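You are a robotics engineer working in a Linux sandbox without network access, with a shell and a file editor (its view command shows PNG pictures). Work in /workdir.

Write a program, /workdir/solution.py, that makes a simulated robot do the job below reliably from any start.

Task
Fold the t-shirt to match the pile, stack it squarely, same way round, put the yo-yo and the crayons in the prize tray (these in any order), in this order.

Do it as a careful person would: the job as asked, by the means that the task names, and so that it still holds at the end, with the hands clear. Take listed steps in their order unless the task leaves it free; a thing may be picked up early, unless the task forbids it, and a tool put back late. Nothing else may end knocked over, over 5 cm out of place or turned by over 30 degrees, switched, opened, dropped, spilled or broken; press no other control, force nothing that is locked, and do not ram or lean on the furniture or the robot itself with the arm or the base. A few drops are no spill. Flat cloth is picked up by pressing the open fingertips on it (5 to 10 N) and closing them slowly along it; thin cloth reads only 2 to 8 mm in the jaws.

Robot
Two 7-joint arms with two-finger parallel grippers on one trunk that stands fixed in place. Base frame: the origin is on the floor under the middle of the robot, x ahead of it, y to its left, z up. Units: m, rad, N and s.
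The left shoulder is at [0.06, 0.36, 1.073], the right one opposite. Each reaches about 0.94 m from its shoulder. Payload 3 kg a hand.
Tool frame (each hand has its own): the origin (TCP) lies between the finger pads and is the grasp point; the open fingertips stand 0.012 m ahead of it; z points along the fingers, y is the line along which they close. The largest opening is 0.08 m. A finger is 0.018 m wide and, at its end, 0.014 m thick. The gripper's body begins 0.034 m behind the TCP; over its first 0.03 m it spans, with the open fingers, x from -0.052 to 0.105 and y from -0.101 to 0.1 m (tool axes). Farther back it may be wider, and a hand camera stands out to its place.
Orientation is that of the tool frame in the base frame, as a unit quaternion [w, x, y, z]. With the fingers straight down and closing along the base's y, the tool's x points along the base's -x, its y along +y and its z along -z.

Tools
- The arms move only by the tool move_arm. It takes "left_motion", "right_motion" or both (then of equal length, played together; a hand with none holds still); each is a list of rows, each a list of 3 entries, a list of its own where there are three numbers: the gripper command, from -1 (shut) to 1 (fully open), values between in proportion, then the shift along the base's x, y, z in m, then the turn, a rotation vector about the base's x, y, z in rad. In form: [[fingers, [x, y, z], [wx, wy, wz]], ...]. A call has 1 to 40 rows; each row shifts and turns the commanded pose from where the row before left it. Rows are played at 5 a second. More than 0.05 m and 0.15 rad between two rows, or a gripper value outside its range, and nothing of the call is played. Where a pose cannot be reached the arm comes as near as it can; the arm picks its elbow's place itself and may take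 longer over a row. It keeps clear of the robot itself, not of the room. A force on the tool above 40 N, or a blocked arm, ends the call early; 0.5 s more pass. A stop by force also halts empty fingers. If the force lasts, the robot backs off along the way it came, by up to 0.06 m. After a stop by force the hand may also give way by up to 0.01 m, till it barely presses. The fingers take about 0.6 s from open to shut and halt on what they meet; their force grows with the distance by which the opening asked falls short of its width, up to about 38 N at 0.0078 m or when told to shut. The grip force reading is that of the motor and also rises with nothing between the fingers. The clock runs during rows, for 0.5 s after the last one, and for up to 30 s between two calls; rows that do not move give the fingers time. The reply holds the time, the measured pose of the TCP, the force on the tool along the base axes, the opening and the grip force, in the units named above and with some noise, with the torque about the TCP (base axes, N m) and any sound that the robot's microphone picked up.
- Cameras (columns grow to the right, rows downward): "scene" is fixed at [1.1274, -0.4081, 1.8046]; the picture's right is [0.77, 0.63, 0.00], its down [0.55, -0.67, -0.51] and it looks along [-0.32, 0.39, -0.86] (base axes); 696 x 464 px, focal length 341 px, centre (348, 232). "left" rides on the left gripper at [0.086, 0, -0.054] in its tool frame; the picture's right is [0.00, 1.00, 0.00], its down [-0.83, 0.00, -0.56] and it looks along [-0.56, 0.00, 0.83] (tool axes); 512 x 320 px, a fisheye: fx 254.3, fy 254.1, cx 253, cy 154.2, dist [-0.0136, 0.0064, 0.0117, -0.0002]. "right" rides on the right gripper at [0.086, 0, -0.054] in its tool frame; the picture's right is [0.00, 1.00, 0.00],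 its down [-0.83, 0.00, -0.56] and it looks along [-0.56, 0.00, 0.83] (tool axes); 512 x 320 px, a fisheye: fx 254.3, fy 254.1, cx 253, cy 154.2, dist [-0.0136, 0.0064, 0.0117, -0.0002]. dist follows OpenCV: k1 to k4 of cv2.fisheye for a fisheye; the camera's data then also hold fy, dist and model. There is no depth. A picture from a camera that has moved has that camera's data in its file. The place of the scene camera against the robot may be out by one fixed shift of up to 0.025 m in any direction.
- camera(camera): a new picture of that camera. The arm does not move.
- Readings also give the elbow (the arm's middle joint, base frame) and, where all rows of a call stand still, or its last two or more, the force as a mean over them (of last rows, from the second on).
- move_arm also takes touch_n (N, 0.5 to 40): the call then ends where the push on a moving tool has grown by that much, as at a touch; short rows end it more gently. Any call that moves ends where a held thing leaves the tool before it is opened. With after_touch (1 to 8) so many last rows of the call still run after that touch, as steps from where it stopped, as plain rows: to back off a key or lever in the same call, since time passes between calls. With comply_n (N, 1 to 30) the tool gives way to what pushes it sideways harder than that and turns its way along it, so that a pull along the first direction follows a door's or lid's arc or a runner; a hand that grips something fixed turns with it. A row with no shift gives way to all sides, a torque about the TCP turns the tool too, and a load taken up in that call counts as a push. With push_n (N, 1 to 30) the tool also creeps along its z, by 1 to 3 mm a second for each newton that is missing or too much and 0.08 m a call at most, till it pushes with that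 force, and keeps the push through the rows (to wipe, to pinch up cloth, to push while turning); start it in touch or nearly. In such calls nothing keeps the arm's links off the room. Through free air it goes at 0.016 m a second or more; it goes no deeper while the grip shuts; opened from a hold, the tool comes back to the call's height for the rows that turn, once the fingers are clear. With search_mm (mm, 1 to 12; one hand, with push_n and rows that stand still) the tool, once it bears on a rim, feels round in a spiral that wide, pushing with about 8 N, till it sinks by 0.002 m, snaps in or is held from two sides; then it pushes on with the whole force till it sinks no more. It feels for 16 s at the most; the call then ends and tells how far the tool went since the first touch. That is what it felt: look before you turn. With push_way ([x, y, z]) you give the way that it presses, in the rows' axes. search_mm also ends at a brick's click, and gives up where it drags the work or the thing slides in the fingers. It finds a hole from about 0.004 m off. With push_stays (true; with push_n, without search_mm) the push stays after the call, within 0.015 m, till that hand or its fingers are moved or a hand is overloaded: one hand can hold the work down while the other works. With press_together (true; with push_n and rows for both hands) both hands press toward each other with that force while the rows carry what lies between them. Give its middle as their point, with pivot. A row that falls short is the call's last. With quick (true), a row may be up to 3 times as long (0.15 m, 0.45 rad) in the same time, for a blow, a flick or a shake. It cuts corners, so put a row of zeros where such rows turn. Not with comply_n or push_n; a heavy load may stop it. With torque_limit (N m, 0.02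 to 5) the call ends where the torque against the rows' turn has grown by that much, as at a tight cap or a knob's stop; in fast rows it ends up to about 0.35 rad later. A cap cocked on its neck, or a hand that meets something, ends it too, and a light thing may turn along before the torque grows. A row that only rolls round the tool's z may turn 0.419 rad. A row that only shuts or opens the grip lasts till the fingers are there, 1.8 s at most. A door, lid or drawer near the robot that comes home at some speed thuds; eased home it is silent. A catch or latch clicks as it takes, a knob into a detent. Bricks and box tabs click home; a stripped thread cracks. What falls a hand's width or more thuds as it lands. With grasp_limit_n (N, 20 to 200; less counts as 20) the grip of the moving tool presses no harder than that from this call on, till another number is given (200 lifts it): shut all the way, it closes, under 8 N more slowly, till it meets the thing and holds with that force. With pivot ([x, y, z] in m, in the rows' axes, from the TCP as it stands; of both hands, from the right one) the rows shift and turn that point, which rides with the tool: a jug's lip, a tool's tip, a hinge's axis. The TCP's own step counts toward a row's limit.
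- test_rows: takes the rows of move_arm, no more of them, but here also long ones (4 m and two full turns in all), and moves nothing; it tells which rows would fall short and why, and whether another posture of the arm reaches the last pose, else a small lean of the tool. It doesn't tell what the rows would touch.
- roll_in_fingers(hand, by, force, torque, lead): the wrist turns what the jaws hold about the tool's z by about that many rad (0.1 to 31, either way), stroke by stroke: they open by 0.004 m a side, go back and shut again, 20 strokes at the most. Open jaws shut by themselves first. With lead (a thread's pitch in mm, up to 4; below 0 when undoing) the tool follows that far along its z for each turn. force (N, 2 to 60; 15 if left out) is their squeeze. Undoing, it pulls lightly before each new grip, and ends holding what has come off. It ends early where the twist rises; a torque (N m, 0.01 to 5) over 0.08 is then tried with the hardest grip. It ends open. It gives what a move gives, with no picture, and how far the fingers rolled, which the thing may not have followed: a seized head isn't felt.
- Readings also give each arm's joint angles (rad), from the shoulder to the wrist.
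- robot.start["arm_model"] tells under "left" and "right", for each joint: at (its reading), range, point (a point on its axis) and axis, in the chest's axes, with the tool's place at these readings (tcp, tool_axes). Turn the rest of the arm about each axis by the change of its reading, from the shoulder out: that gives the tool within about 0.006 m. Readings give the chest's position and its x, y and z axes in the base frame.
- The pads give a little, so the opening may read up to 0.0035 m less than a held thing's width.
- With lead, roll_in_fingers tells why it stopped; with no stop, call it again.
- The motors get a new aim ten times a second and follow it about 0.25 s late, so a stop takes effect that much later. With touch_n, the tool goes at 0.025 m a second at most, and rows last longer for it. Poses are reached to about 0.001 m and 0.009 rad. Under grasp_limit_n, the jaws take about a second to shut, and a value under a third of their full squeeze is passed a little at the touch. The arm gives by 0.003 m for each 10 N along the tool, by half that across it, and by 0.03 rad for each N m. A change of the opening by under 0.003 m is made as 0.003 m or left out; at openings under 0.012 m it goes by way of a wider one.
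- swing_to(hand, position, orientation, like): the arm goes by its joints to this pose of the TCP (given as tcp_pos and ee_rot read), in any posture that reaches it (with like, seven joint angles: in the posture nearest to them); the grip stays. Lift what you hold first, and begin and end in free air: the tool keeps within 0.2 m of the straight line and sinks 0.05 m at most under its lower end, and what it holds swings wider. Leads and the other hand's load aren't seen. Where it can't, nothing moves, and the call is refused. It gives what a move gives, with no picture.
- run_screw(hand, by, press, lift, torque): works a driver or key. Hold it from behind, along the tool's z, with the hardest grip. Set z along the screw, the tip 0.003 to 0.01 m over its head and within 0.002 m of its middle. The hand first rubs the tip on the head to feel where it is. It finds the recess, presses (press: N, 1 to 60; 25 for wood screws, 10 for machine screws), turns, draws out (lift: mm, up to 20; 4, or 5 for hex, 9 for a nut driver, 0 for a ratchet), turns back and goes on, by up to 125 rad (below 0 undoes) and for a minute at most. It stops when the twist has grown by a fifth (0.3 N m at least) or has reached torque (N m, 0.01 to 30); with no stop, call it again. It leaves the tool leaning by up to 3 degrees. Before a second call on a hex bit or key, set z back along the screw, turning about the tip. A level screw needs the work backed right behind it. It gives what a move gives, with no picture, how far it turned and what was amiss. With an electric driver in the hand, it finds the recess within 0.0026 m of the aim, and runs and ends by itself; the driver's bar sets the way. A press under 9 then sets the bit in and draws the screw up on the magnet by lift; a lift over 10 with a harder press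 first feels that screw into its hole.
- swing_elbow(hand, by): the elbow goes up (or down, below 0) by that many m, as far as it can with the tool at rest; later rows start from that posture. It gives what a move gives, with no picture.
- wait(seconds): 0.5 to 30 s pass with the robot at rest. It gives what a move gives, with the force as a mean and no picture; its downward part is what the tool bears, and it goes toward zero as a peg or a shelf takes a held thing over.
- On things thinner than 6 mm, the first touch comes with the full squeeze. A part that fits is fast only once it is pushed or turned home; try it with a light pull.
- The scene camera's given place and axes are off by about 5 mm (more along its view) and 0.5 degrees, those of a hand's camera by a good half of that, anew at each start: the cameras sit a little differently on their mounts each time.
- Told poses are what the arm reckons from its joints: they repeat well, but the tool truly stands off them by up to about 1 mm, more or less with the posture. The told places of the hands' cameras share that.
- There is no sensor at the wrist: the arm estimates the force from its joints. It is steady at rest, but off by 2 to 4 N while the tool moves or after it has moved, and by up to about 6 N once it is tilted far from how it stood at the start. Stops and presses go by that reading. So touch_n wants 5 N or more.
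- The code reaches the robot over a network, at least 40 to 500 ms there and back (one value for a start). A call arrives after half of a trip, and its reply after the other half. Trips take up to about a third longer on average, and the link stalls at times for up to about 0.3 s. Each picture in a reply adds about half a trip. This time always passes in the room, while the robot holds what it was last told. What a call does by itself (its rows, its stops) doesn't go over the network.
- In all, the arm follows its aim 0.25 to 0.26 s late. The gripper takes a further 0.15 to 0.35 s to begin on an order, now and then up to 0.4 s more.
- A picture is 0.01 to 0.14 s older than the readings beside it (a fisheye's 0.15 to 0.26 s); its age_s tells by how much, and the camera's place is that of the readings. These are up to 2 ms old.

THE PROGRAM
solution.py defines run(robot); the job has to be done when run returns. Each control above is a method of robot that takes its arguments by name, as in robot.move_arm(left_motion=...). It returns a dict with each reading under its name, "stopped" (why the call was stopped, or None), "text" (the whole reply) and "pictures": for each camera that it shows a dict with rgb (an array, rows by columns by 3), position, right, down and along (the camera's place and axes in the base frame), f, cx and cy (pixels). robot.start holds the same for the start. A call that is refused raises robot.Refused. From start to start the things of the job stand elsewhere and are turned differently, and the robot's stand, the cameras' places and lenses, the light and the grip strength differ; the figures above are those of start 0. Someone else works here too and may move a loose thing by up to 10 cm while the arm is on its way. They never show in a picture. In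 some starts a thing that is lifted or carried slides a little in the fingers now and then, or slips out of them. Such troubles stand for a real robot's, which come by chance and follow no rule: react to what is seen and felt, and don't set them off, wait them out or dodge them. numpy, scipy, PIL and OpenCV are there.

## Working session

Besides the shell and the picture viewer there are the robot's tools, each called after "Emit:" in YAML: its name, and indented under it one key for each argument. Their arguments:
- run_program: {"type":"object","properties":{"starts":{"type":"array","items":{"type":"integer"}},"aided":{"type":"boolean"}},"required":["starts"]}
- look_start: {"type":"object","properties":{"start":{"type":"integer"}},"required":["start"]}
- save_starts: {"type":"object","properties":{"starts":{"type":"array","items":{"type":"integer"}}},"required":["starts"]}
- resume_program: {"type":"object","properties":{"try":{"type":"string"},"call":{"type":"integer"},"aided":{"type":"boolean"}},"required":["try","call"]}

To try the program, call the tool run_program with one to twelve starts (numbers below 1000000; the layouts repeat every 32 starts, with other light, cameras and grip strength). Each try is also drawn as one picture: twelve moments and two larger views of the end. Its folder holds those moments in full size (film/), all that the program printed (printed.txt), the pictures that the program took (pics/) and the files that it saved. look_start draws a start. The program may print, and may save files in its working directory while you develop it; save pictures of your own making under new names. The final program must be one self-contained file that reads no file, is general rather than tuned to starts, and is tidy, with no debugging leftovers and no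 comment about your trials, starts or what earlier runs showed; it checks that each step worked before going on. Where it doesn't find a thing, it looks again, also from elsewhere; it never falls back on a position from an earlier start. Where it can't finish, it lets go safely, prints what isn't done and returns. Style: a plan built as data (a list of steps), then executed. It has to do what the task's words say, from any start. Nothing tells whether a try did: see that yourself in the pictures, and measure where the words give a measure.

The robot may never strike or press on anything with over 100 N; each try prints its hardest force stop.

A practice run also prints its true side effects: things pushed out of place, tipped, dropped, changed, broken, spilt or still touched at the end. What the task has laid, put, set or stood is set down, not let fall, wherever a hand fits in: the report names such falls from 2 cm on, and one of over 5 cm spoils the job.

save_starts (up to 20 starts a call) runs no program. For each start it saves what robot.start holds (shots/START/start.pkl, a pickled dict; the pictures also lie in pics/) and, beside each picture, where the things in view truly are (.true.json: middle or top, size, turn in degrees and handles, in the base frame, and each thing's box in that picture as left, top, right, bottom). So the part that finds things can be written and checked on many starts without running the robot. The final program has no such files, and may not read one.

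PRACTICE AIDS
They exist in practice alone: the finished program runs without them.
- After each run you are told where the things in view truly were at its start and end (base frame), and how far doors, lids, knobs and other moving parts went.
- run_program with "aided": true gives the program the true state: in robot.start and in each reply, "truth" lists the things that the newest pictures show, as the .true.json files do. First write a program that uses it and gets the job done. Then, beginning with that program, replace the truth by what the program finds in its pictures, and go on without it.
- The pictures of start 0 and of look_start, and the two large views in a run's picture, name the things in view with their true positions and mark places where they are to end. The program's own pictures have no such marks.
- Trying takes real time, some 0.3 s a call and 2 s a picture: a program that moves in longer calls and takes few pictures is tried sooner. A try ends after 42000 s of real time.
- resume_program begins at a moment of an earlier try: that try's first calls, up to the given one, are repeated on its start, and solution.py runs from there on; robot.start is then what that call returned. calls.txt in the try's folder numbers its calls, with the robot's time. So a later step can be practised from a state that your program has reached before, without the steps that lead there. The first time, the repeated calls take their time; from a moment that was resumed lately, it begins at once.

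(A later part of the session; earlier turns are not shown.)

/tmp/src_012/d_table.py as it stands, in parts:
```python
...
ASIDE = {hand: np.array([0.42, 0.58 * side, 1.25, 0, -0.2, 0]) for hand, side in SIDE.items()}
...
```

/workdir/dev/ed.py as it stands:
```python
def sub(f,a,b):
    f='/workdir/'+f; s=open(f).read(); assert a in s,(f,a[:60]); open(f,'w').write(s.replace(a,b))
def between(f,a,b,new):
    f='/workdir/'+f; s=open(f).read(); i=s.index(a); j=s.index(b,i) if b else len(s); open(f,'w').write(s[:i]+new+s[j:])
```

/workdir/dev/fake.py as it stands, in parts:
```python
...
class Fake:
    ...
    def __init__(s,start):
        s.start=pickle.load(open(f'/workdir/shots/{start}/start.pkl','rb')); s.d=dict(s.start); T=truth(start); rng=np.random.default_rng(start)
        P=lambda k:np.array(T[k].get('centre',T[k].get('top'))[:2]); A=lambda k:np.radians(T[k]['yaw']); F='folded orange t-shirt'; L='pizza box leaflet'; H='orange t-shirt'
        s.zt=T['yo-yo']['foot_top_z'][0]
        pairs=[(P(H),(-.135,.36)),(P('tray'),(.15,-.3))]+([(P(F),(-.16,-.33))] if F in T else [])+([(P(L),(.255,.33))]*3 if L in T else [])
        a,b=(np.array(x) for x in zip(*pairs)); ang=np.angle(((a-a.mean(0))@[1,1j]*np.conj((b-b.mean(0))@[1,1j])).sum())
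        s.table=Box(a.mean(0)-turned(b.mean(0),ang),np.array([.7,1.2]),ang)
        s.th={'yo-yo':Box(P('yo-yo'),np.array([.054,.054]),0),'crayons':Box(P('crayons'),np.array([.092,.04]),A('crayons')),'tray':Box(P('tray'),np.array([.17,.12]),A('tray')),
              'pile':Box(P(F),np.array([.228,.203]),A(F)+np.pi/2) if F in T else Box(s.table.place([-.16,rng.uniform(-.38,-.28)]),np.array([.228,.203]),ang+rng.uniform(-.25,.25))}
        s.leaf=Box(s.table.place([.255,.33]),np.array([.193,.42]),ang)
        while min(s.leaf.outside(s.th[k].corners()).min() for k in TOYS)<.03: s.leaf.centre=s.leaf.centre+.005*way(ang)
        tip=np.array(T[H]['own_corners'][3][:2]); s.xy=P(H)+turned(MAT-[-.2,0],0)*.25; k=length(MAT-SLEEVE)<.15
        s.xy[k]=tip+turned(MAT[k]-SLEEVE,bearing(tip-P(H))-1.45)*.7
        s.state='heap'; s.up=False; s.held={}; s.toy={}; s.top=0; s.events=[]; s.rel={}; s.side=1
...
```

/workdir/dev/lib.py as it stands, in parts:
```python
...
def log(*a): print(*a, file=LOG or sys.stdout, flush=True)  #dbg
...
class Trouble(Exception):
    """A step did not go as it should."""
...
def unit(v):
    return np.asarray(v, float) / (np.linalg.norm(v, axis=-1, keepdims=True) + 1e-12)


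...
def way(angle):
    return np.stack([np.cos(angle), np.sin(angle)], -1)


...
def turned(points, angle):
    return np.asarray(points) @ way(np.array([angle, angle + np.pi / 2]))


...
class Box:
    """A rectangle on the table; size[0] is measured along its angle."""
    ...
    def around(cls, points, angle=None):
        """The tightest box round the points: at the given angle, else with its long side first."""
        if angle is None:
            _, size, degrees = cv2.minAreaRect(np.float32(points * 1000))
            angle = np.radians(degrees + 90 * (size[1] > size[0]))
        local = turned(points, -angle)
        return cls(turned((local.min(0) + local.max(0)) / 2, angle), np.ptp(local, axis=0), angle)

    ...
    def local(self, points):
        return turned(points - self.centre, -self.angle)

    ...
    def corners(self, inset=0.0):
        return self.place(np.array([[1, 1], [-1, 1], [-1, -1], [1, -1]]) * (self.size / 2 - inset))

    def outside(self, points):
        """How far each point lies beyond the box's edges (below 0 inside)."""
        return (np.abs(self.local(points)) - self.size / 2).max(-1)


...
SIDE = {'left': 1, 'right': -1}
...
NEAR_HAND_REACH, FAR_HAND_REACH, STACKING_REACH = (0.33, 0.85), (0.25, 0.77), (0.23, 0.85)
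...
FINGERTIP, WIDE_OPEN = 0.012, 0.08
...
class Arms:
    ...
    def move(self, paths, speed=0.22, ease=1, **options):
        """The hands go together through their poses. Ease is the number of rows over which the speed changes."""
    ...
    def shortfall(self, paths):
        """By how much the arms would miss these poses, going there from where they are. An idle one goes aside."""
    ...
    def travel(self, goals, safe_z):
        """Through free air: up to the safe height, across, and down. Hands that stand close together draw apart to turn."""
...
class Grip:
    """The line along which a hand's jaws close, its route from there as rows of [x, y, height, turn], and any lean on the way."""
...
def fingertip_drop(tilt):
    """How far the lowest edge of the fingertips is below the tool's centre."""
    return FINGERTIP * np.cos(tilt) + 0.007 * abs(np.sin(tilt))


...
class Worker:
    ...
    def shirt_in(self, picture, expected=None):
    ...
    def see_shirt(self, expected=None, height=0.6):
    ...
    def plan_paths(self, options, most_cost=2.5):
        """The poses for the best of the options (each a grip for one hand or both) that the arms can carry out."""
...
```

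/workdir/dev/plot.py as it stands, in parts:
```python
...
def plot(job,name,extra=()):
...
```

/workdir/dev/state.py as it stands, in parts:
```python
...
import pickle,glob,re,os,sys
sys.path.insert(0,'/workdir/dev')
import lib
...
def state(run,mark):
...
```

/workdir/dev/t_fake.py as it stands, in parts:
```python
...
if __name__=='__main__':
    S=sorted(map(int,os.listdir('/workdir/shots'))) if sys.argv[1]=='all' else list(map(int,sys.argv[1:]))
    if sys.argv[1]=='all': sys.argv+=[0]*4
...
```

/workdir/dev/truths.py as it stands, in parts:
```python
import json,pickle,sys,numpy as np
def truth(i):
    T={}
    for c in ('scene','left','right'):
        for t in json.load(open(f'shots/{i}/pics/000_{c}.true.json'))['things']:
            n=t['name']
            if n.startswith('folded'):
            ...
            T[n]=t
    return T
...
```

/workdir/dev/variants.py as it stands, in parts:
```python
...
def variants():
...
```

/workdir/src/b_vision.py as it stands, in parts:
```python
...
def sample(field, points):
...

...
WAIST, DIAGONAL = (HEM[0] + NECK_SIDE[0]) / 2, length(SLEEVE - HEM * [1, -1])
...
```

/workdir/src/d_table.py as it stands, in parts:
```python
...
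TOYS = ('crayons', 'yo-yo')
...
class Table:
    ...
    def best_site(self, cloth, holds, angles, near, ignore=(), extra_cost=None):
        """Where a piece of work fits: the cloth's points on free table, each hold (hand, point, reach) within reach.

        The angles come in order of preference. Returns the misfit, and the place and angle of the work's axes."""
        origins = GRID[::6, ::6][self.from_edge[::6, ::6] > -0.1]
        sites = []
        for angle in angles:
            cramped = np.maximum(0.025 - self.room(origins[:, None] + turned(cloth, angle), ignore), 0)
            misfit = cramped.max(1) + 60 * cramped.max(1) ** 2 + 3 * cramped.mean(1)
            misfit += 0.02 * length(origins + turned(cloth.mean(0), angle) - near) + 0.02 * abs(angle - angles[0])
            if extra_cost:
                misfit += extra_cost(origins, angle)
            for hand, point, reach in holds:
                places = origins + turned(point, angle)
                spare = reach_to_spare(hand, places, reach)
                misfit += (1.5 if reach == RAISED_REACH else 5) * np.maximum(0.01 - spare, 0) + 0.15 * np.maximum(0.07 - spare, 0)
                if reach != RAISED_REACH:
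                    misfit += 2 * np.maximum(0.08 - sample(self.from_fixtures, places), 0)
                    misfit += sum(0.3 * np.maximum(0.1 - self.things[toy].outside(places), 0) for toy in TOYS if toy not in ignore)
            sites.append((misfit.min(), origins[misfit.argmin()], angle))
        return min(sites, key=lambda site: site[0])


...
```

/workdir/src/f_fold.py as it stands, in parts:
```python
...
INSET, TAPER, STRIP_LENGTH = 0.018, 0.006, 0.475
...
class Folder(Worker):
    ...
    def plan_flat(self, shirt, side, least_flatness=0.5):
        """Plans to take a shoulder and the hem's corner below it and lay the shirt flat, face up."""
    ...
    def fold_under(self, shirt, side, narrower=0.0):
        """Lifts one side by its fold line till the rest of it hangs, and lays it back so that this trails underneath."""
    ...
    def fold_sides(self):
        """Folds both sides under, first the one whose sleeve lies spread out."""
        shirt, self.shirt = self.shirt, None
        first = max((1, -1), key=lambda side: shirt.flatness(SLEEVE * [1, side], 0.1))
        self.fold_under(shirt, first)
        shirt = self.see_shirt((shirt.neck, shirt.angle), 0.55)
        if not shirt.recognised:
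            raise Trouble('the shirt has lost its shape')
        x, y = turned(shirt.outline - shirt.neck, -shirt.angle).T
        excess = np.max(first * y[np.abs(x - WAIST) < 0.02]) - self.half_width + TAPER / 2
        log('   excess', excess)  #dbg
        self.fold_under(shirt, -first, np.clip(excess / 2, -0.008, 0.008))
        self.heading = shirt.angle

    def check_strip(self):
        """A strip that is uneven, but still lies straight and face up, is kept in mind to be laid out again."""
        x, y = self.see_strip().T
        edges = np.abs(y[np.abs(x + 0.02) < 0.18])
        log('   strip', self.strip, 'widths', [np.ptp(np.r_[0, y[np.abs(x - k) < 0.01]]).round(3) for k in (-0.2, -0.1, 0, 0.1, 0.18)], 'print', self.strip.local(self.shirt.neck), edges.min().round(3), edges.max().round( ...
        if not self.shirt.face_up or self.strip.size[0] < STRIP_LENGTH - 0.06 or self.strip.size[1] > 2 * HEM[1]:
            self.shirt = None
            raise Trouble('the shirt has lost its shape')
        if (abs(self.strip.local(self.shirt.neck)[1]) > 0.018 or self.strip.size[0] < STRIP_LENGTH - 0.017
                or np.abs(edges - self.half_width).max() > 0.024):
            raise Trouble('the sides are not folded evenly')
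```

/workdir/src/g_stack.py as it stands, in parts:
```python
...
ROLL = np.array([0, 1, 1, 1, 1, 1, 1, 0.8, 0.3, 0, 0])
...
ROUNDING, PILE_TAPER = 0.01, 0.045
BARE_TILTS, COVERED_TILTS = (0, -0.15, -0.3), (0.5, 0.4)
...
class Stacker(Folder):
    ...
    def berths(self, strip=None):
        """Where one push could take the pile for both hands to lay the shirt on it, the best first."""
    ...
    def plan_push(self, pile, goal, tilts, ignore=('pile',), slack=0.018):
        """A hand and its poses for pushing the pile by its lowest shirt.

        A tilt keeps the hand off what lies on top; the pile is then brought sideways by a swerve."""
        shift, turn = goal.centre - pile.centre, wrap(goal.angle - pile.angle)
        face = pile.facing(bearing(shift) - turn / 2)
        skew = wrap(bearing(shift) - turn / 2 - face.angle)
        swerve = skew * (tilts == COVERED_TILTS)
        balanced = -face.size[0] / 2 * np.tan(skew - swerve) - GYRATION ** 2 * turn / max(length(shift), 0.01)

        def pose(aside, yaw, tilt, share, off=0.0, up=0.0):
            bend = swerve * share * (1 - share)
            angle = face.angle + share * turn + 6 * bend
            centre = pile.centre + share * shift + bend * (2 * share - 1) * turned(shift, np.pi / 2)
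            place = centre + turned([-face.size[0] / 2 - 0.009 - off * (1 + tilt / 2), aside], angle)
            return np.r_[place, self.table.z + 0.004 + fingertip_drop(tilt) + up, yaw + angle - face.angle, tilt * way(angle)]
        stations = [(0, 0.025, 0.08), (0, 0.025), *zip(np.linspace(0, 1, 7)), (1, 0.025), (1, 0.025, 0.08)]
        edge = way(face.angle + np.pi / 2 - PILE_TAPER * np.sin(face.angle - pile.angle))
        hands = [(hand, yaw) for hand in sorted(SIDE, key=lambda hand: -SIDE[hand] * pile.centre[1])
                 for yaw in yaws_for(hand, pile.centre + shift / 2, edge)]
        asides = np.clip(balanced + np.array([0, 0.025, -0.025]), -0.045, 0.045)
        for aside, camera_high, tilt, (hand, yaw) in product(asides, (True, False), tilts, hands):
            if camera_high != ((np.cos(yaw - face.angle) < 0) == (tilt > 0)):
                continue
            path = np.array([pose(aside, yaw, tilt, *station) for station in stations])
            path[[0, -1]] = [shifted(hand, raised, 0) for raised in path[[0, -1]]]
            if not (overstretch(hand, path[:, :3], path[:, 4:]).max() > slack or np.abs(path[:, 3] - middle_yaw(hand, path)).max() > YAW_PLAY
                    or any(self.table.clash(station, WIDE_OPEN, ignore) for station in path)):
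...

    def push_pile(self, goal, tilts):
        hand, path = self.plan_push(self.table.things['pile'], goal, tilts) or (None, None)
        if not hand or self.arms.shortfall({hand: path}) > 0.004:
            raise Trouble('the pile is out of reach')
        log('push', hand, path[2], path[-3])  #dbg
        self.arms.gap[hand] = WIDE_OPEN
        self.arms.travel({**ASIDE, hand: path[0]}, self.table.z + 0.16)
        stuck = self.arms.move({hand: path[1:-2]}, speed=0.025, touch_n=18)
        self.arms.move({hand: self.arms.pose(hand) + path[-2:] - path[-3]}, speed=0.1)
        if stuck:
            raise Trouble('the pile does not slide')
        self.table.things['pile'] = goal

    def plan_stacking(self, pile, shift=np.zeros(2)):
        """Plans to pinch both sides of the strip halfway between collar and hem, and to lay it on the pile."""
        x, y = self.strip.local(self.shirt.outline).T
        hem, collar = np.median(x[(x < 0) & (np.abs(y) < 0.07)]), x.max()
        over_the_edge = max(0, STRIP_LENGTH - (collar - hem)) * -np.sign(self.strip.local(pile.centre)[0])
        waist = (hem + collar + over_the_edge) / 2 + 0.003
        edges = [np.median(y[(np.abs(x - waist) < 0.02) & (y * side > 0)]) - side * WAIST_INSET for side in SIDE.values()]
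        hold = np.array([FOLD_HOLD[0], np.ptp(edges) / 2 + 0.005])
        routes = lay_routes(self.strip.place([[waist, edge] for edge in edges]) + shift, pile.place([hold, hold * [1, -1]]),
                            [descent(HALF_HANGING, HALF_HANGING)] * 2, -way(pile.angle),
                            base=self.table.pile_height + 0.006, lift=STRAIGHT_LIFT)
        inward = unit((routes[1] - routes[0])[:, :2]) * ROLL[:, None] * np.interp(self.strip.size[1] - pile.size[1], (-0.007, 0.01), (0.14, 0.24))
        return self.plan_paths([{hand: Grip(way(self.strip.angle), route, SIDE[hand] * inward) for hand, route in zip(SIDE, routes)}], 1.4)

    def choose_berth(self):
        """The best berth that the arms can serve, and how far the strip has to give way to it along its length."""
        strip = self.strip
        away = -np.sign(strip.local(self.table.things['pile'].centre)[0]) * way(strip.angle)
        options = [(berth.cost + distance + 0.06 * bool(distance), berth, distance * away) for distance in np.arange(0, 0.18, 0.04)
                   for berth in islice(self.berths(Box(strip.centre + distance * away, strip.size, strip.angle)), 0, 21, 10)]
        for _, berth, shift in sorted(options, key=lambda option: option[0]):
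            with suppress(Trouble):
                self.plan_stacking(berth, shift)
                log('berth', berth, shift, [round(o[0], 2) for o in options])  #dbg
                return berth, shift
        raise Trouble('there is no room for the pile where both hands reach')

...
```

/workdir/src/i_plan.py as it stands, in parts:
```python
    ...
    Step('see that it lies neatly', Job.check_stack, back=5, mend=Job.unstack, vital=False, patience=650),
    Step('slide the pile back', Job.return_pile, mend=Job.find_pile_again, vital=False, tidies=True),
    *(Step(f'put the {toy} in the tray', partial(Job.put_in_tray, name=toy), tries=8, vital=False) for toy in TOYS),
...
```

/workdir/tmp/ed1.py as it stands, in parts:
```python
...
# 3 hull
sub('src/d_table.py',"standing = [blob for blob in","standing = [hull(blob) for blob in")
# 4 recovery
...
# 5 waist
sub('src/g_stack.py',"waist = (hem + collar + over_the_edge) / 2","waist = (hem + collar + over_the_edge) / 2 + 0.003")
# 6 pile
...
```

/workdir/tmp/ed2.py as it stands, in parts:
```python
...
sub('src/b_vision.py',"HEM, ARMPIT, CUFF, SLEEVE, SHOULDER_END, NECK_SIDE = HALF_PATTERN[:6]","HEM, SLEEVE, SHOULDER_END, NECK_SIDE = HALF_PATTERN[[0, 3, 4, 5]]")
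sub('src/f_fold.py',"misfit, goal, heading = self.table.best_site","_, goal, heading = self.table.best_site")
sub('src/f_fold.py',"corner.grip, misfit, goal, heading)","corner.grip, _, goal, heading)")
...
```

View /workdir/tmp/m.png

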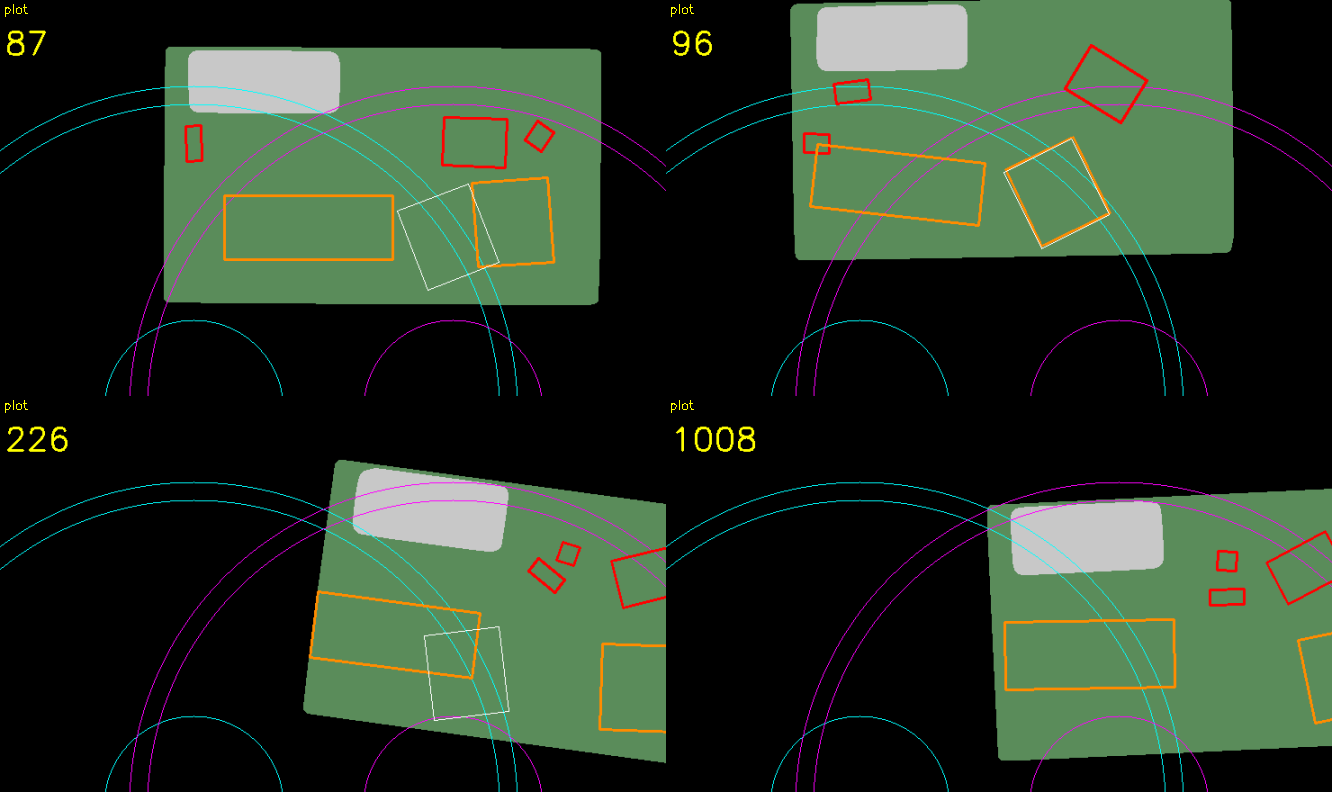

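```bash
cd /workdir && grep -vE "^ *[0-9]+ " tmp/f_start87/log.txt | grep -A3 "STEP see that they" | cut -c1-330 | head -4; cat > tmp/ed3.py <<'EOF'
import sys; sys.path.insert(0,'/workdir/dev')
from ed import *
# level, lower push
sub('src/g_stack.py',"            return np.r_[place, self.table.z + 0.004 + fingertip_drop(tilt) + up, yaw + angle - face.angle, tilt * way(angle)]",
"            return np.r_[place, self.table.z + 0.002 + fingertip_drop(tilt) + up, yaw + angle - face.angle, tilt * way(angle - slant)]")
sub('src/g_stack.py',"        swerve = skew * (tilts == COVERED_TILTS)\n","        swerve, slant = skew * (tilts == COVERED_TILTS), PILE_TAPER * np.sin(face.angle - pile.angle)\n")
sub('src/g_stack.py',"        edge = way(face.angle + np.pi / 2 - PILE_TAPER * np.sin(face.angle - pile.angle))\n","")
sub('src/g_stack.py',"pile.centre + shift / 2, edge)]","pile.centre + shift / 2, way(face.angle - slant + np.pi / 2))]")
between('src/g_stack.py',"    def push_pile(","    def plan_stacking",
'''    def push_pile(self, goal, tilts):
        pile = self.table.things['pile']
        hand, path = self.plan_push(pile, goal, tilts) or (None, None)
        if not hand or self.arms.shortfall({hand: path}) > 0.004:
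            raise Trouble('the pile is out of reach')
        log('push', hand, path[2], path[-3])  #dbg
        self.arms.gap[hand] = WIDE_OPEN
        self.arms.travel({**ASIDE, hand: path[0]}, self.table.z + 0.16)
        stuck = self.arms.move({hand: path[1:-2]}, speed=0.025, touch_n=18)
        start, end = path[2], self.arms.pose(hand)
        turn = end[3] - start[3]
        self.table.things['pile'] = Box(end[:2] + turned(pile.centre - start[:2], turn), pile.size, pile.angle + turn)
        self.arms.move({hand: end + path[-2:] - path[-3]}, speed=0.1)
        if stuck:
            raise Trouble('the pile does not slide')

''')
sub('src/i_plan.py',"Job.return_pile, mend=","Job.return_pile, tries=5, mend=")
# stacking margins
sub('src/g_stack.py',"def plan_stacking(self, pile, shift=np.zeros(2)):","def plan_stacking(self, pile, shift=np.zeros(2), most_cost=2.5):")
sub('src/g_stack.py',"        return self.plan_paths([{hand: Grip(way(self.strip.angle), route, SIDE[hand] * inward) for hand, route in zip(SIDE, routes)}], 1.4)",
"        grips = {hand: Grip(way(self.strip.angle), route, SIDE[hand] * inward) for hand, route in zip(SIDE, routes)}\n        return self.plan_paths([grips], most_cost)")
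sub('src/g_stack.py',"        inward = unit((routes[1] - routes[0])[:, :2]) * ROLL[:, None] * np.interp(self.strip.size[1] - pile.size[1], (-0.007, 0.01), (0.14, 0.24))\n",
"        roll = ROLL * np.interp(self.strip.size[1] - pile.size[1], (-0.007, 0.01), (0.14, 0.24))\n        inward = unit((routes[1] - routes[0])[:, :2]) * roll[:, None]\n")
between('src/g_stack.py',"        strip = self.strip\n        away =","                log('berth', berth, shift",
'''        strip, options = self.strip, []
        away = -np.sign(strip.local(self.table.things['pile'].centre)[0]) * way(strip.angle)
        for distance in np.arange(0, 0.18, 0.04):
            moved = Box(strip.centre + distance * away, strip.size, strip.angle)
            on_toys = sum(max(0, 0.03 - moved.outside(self.table.things[toy].centre)) for toy in TOYS)
            bother = distance and distance + 0.06 + 3 * on_toys
            options += [(berth.cost + bother, berth, distance * away) for berth in islice(self.berths(moved), 0, 21, 10)]
        for most_cost, (_, berth, shift) in product((1.0, 1.6), sorted(options, key=lambda option: option[0])):
            with suppress(Trouble):
                self.plan_stacking(berth, shift, most_cost)
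''')
# second fold only if needed
between('src/f_fold.py',"        self.fold_under(shirt, first)\n","    def check_strip",
'''        self.heading = shirt.angle
        self.fold_under(shirt, first)
        shirt = self.see_shirt((shirt.neck, shirt.angle), 0.55)
        if Box.around(shirt.outline).size[1] < 2 * self.half_width + 0.02:
            return
        if not shirt.recognised:
            raise Trouble('the shirt has lost its shape')
        x, y = turned(shirt.outline - shirt.neck, -shirt.angle).T
        excess = np.max(first * y[np.abs(x - WAIST) < 0.02], initial=0) - self.half_width + TAPER / 2
        log('   excess', excess)  #dbg
        self.fold_under(shirt, -first, np.clip(excess / 2, -0.008, 0.008))

''')
sub('src/f_fold.py','"""Folds both sides under, first the one whose sleeve lies spread out."""','"""Folds under the side whose sleeve lies spread out, then the other one unless it lies folded already."""')
sub('src/d_table.py',"misfit += 2 * np.maximum(0.08 - sample(self.from_fixtures, places), 0)","misfit += (6 if reach == FAR_HAND_REACH else 2) * np.maximum(0.08 - sample(self.from_fixtures, places), 0)")
sub('dev/t_fake.py',"    S=sorted(map(int,os.listdir('/workdir/shots'))) if","    from variants import variants\n    S=sorted(v[0] for v in variants().values()) if")
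EOF
python3 tmp/ed3.py && python3 dev/build.py lib && cat > tmp/t3.py <<'EOF'
import sys; sys.path.insert(0,'/workdir/dev')
from state import *
from plot import plot
job=state('033_start226','plan_lay'); sh=job.shirt_in(job.P(job.last)); plot(job,'226')
print(job.plan_flat(sh,1) and 1, job.plan_flat(sh,-1) and 1); b=job.berth; job.berth=None
print(job.plan_flat(sh,1) and 1, job.plan_flat(sh,-1) and 1); print(job.table.extent,job.table.extent.corners())
EOF
OMP_NUM_THREADS=1 python3 tmp/t3.py; cat dev/plot.py | head -20
```

```text
STEP see that they are even
   strip Box(centre=array([0.563, 0.042]), size=array([0.469, 0.178]), angle=np.float64(-1.5529377650466383)) widths [np.float64(0.158), np.float64(0.163), np.float64(0.168), np.float64(0.171), np.float64(0.177)] print [ 0.253 -0.013] 0.078 0.089
trouble the sides are not folded evenly
STEP lay the shirt flat
plan_lay ('right', 'left') 1.5584945635088077 [ 0.73 -0.42] -0.7826087456877104 [-0.705 -0.709]
None 1
plan_lay ('right', 'left') 0.6744442960380173 [ 0.715 -0.435] -0.7826087456877104 [-0.705 -0.709]
None 1
Box(centre=array([ 0.597, -0.622]), size=array([0.713, 1.204]), angle=np.float64(-0.11181241889281335)) [[ 1.018 -0.063]
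 [ 0.309  0.016]
 [ 0.175 -1.18 ]
 [ 0.884 -1.26 ]]
from lib import *
def plot(job,name,extra=()):
    t=job.table; im=np.zeros(GRID.shape[:2]+(3,),np.uint8); im[t.top]=(90,140,90); im[t.fixtures]=(200,200,200)
    px=lambda p: np.int32(np.rint((np.asarray(p)-ORIGIN)/CELL))[...,::-1]
    for h in SIDE:
        for r in (.25,.85,.9): cv2.circle(im,px(SHOULDER[h][:2]).tolist(),int(r/CELL),(255,255,0) if h=='left' else (255,0,255),1)
    for n,b in t.things.items(): cv2.polylines(im,[px(b.corners())],True,(0,140,255) if n in('pile','shirt') else (0,0,255),2)
    for b in (job.berth,*extra):
        if b: cv2.polylines(im,[px(b.corners())],True,(255,255,255),1)
    im=im[120:560,100:840][::-1,::-1].copy(); cv2.putText(im,name,(5,60),0,1.2,(0,255,255),2); cv2.imwrite('plot.png',im)
```

View /workdir/tmp/plot.png

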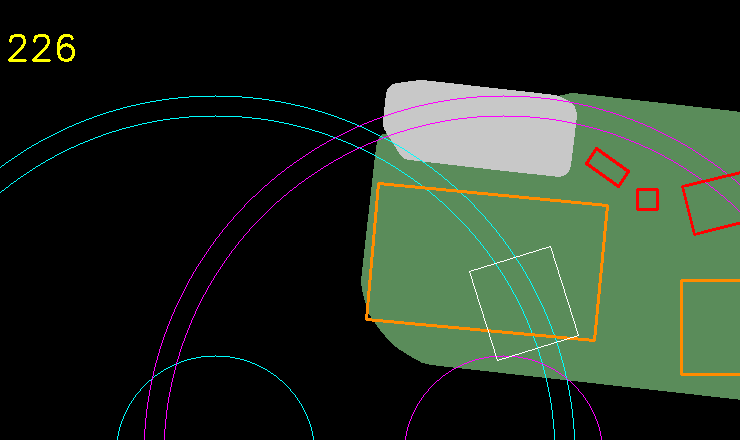

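```bash
cd /workdir && sed -i 's/np.array(\[.228,.203\])/np.array([.232,.208])/g' dev/fake.py && (OMP_NUM_THREADS=1 nohup nice python3 dev/t_fake.py all > tmp/all.txt 2>&1 &) ; python3 dev/fin.py 033; grep -h "out/edge" runs/033*/log.txt | cut -c1-200; grep -h "   strip" runs/033*/log.txt | sed 's/np.float64//g' | cut -c50-220
```

```text
final [0.229 0.207] [-0.12  -0.104] [0.119 0.12 ] size [0.242 0.223] out/edge/mid/turn [0.004 0.016 0.002 0.022] widths [0.209 0.219 0.223]
final [0.232 0.208] [-0.116 -0.118] [0.121 0.117] size [0.238 0.234] out/edge/mid/turn [0.013 0.014 0.    0.028] widths [0.2   0.217 0.234]
final [0.235 0.212] [-0.121 -0.113] [0.131 0.126] size [0.252 0.238] out/edge/mid/turn [0.004 0.02  0.008 0.078] widths [0.21  0.232 0.236]
final [0.231 0.208] [-0.118 -0.108] [0.125 0.127] size [0.243 0.235] out/edge/mid/turn [0.006 0.023 0.002 0.015] widths [0.202 0.225 0.234]
final [0.232 0.208] [-0.12 -0.11] [0.122 0.119] size [0.244 0.229] out/edge/mid/turn [0.006 0.015 0.003 0.024] widths [0.195 0.221 0.229]
final [0.234 0.211] [-0.122 -0.114] [0.123 0.107] size [0.251 0.219] out/edge/mid/turn [ 0.005  0.008  0.002 -0.054] widths [0.202 0.212 0.219]
final [0.228 0.205] [-0.117 -0.106] [0.125 0.094] size [0.244 0.2  ] out/edge/mid/turn [ 0.006  0.011  0.011 -0.048] widths [0.178 0.19  0.198]
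final [0.229 0.208] [-0.121 -0.113] [0.117 0.114] size [0.238 0.227] out/edge/mid/turn [ 0.008  0.01   0.007 -0.007] widths [0.195 0.217 0.226]
final [0.226 0.203] [-0.115 -0.106] [0.119 0.103] size [0.234 0.209] out/edge/mid/turn [0.011 0.006 0.002 0.009] widths [0.189 0.195 0.208]
=array([0.477, 0.194]), angle=(-1.4934455724333922)) widths [(0.17), (0.163), (0.161), (0.178), (0.193)] print [ 0.257 -0.002] 0.073 0.094
=array([0.483, 0.221]), angle=(-1.261594225349446)) widths [(0.198), (0.185), (0.201), (0.203), (0.206)] print [0.259 0.001] 0.089 0.108
rray([0.49 , 0.215]), angle=(-1.9620060294433546)) widths [(0.21), (0.207), (0.208), (0.209), (0.213)] print [0.263 0.001] 0.102 0.107
=array([0.484, 0.215]), angle=(-1.6870844932268851)) widths [(0.211), (0.204), (0.193), (0.198), (0.208)] print [ 0.26  -0.001] 0.094 0.106
rray([0.49 , 0.223]), angle=(-1.7990561836587904)) widths [(0.208), (0.202), (0.201), (0.207), (0.222)] print [0.263 0.004] 0.094 0.111
=array([0.485, 0.218]), angle=(-1.75698338004813)) widths [(0.199), (0.2), (0.199), (0.207), (0.218)] print [0.26  0.003] 0.096 0.109
rray([0.493, 0.212]), angle=(-1.6607105711799561)) widths [(0.204), (0.2), (0.196), (0.201), (0.209)] print [0.265 0.004] 0.096 0.103
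=array([0.492, 0.211]), angle=(-1.4261710850721554)) widths [(0.2), (0.203), (0.2), (0.206), (0.209)] print [0.264 0.002] 0.096 0.105
=array([0.479, 0.192]), angle=(-1.4712055508213064)) widths [(0.191), (0.184), (0.179), (0.178), (0.175)] print [ 0.257 -0.01 ] 0.086 0.095
rray([0.484, 0.206]), angle=(-1.7360371863238984)) widths [(0.192), (0.191), (0.193), (0.196), (0.2)] print [ 0.26  -0.002] 0.089 0.103
=array([0.478, 0.202]), angle=(-1.562899113694365)) widths [(0.192), (0.189), (0.188), (0.19), (0.2)] print [ 0.257 -0.002] 0.09 0.1
```

View /workdir/tmp/m.png

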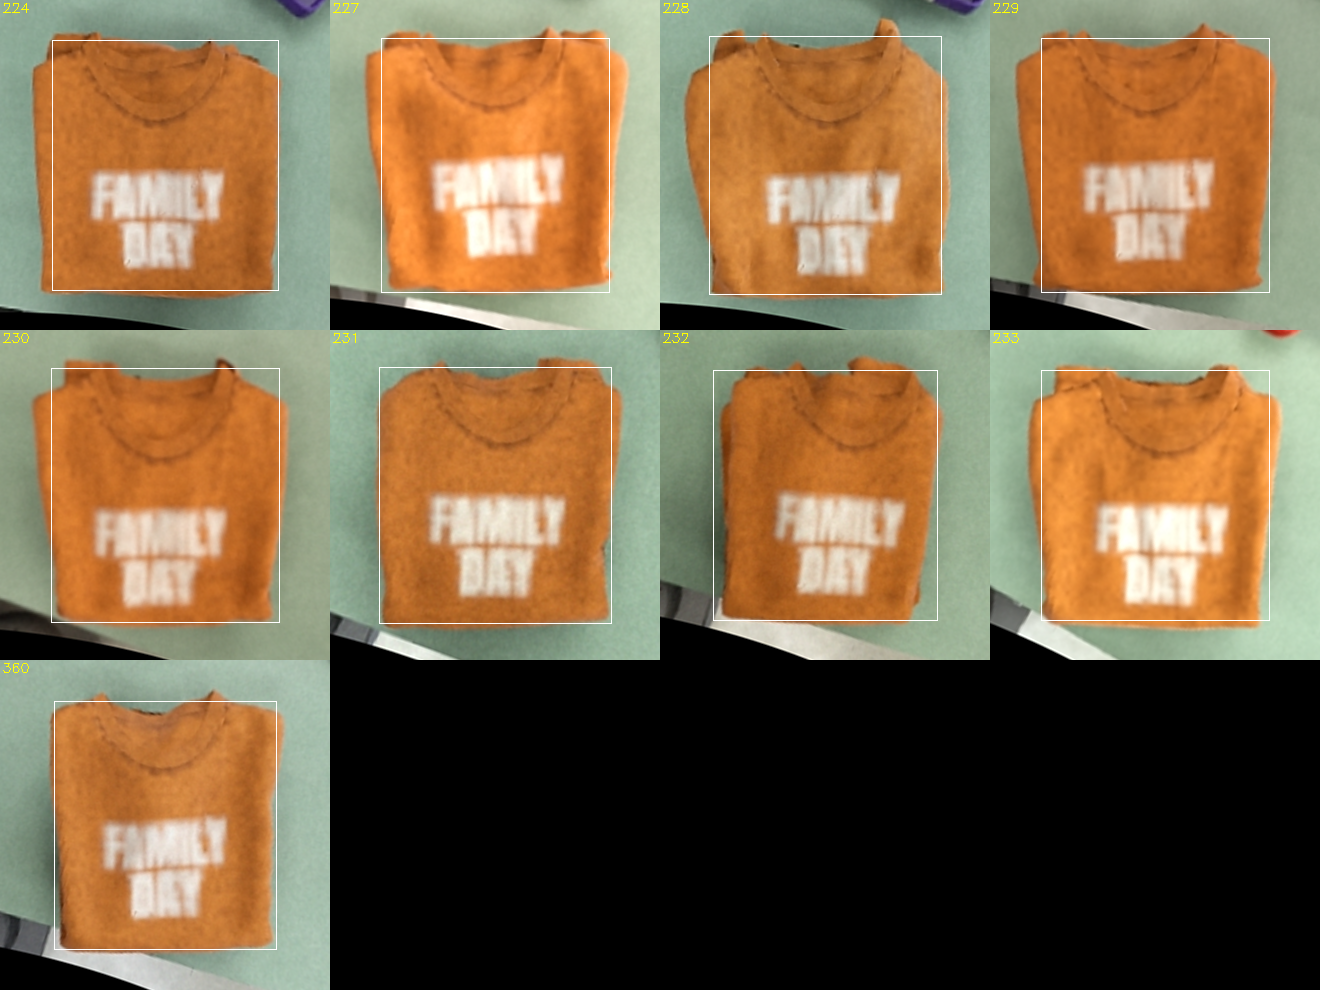

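```bash
cd /workdir && cat > dev/flare.py <<'EOF'
import re,glob,sys,numpy as np
A=lambda s:np.array(re.sub(r'np.float64|[(),]',' ',s).split(),float); R=[]
for b in sys.argv[1:]:
  for d in sorted(glob.glob(f'runs/{b}_*')):
    t=open(d+'/log.txt').read()
    for m in re.finditer(r'^final \[([^\]]*)\] \[([^\]]*)\] \[([^\]]*)\] size \[([^\]]*)\] out/edge/mid/turn \[([^\]]*)\] widths \[([^\]]*)\]',t,re.M):
        s=list(re.finditer(r'^   strip.*size=array\(\[([^\]]*)\].*widths \[([^\]]*)\]',t[:m.start()],re.M))[-1]
        pile,lo,hi,size,o,w=map(A,m.groups()); ss,sw=map(A,s.groups()); r=re.findall(r'^   roll (\S+)',t[:m.start()],re.M)
        roll=float(r[-1]) if r else .4 if b=='026' else .22 if b=='031' else np.interp(ss[1]-pile[1],(-.007,.01),(.14,.24))
        R.append([pile[1],sw[0],sw[2],sw[4],roll,w[0],size[1],size[1]-sw[4],size[0],*((lo+hi)/2),o[3]]); print(d[5:].ljust(13),*['%6.3f'%v for v in R[-1]])
print(' '*13,*['%6s'%n for n in 'pile hem waist shldr roll fold width flare len cx cy turn'.split()]); R=np.array(R)
print('mean'.ljust(13),*['%6.3f'%v for v in R.mean(0)]); print('sd'.ljust(13),*['%6.3f'%v for v in R.std(0)])
X=np.c_[np.ones(len(R)),R[:,3]-.2,R[:,2]-.2,R[:,4]-.2]; c=np.linalg.lstsq(X,R[:,6],rcond=None)[0]; print('width ~ 1,shoulder,waist,roll',c.round(3),(X@c-R[:,6]).std().round(4))
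EOF
python3 dev/flare.py 026 031 032 033
```

```text
026_start200   0.208  0.198  0.198  0.216  0.400  0.204  0.222  0.006  0.233 -0.010 -0.003 -0.006
026_start201   0.207  0.201  0.189  0.212  0.400  0.195  0.207 -0.005  0.250  0.003  0.005  0.049
026_start203   0.207  0.200  0.201  0.206  0.400  0.196  0.209  0.003  0.238 -0.001  0.004  0.021
026_start204   0.208  0.196  0.188  0.196  0.400  0.192  0.202  0.006  0.243 -0.007  0.003 -0.028
026_start205   0.208  0.210  0.205  0.218  0.400  0.204  0.220  0.002  0.243 -0.004 -0.002  0.026
026_start206   0.208  0.212  0.203  0.203  0.400  0.199  0.212  0.009  0.238 -0.003  0.005  0.030
026_start207   0.211  0.191  0.194  0.208  0.400  0.197  0.206 -0.002  0.242 -0.005 -0.003 -0.033
026_start209   0.207  0.195  0.196  0.204  0.400  0.192  0.209  0.005  0.245 -0.010 -0.009  0.006
026_start210   0.217  0.205  0.195  0.214  0.400  0.205  0.217  0.003  0.238 -0.009  0.005  0.007
026_start211   0.207  0.194  0.185  0.191  0.400  0.194  0.212  0.021  0.238 -0.004 -0.001  0.053
031_start212   0.205  0.202  0.195  0.217  0.220  0.197  0.219  0.002  0.232  0.005  0.002  0.017
031_start213   0.205  0.195  0.194  0.202  0.220  0.186  0.219  0.017  0.241  0.005  0.006  0.015
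031_start214   0.210  0.201  0.200  0.208  0.220  0.206  0.219  0.011  0.246  0.007 -0.004 -0.013
031_start215   0.207  0.196  0.178  0.180  0.220  0.188  0.205  0.025  0.236 -0.010 -0.005 -0.039
031_start216   0.209  0.203  0.198  0.208  0.220  0.203  0.212  0.004  0.233 -0.005  0.003 -0.026
031_start217   0.208  0.206  0.187  0.217  0.220  0.199  0.221  0.004  0.245  0.012 -0.002  0.002
031_start218   0.210  0.210  0.199  0.214  0.220  0.205  0.227  0.013  0.244  0.000  0.004  0.008
031_start219   0.205  0.188  0.187  0.200  0.220  0.187  0.189 -0.011  0.243  0.007  0.000  0.009
031_start220   0.207  0.194  0.191  0.215  0.220  0.198  0.214 -0.001  0.243  0.002  0.001  0.002
031_start221   0.210  0.200  0.191  0.216  0.220  0.205  0.225  0.009  0.243 -0.004  0.007  0.008
031_start222   0.209  0.205  0.204  0.213  0.220  0.206  0.230  0.017  0.240 -0.005  0.004 -0.005
031_start223   0.207  0.188  0.190  0.200  0.220  0.191  0.211  0.011  0.236  0.002 -0.006  0.008
032_start202   0.208  0.202  0.192  0.212  0.222  0.204  0.221  0.009  0.241 -0.001  0.004 -0.020
032_start212   0.205  0.216  0.190  0.195  0.240  0.187  0.209  0.014  0.236  0.006  0.011  0.043
032_start212   0.204  0.166  0.173  0.190  0.140  0.169  0.198  0.008  0.233  0.009  0.000  0.020
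032_start214   0.210  0.204  0.199  0.215  0.222  0.201  0.227  0.012  0.246  0.004 -0.003 -0.034
032_start214   0.210  0.210  0.206  0.216  0.222  0.212  0.229  0.013  0.252 -0.006  0.006  0.007
032_start215   0.207  0.198  0.197  0.210  0.216  0.208  0.231  0.021  0.248 -0.007  0.004  0.078
032_start216   0.210  0.203  0.202  0.216  0.222  0.205  0.228  0.012  0.252  0.002 -0.001 -0.047
032_start219   0.205  0.191  0.183  0.191  0.140  0.183  0.210  0.019  0.241  0.006 -0.003 -0.024
032_start220   0.209  0.199  0.189  0.207  0.187  0.195  0.214  0.007  0.242  0.003  0.001  0.014
032_start220   0.208  0.188  0.184  0.214  0.228  0.188  0.208 -0.006  0.241  0.005 -0.008 -0.022
032_start223   0.206  0.200  0.197  0.200  0.164  0.197  0.212  0.012  0.239  0.003  0.003  0.029
032_start223   0.206  0.171  0.192  0.212  0.240  0.199  0.223  0.011  0.238  0.003 -0.002  0.019
032_start316   0.206  0.219  0.199  0.216  0.240  0.200  0.225  0.009  0.238  0.006  0.001 -0.006
032_start336   0.205  0.190  0.183  0.199  0.158  0.193  0.213  0.014  0.236  0.007  0.006  0.070
032_start360   0.204  0.192  0.176  0.185  0.140  0.187  0.199  0.014  0.238  0.005  0.001 -0.025
033_start224   0.207  0.210  0.208  0.213  0.228  0.209  0.223  0.010  0.242 -0.001  0.008  0.022
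033_start227   0.208  0.211  0.193  0.208  0.222  0.200  0.234  0.026  0.238  0.002 -0.000  0.028
033_start228   0.212  0.208  0.201  0.222  0.240  0.210  0.238  0.016  0.252  0.005  0.006  0.078
033_start229   0.208  0.199  0.199  0.218  0.240  0.202  0.235  0.017  0.243  0.004  0.010  0.015
033_start230   0.208  0.204  0.196  0.209  0.205  0.195  0.229  0.020  0.244  0.001  0.004  0.024
033_start231   0.211  0.200  0.200  0.209  0.181  0.202  0.219  0.010  0.251  0.001 -0.004 -0.054
033_start232   0.205  0.191  0.179  0.175  0.140  0.178  0.200  0.025  0.244  0.004 -0.006 -0.048
033_start233   0.208  0.192  0.193  0.200  0.169  0.195  0.227  0.027  0.238 -0.002  0.001 -0.007
033_start360   0.203  0.192  0.188  0.200  0.175  0.189  0.209  0.009  0.234  0.002 -0.002  0.009
                pile    hem  waist  shldr   roll   fold  width  flare    len     cx     cy   turn
mean           0.208  0.199  0.193  0.206  0.248  0.197  0.217  0.010  0.241  0.001  0.001  0.006
sd             0.002  0.010  0.008  0.011  0.085  0.009  0.011  0.008  0.005  0.005  0.005  0.031
width ~ 1,shoulder,waist,roll [ 0.22   0.469  0.57  -0.041] 0.0066
```

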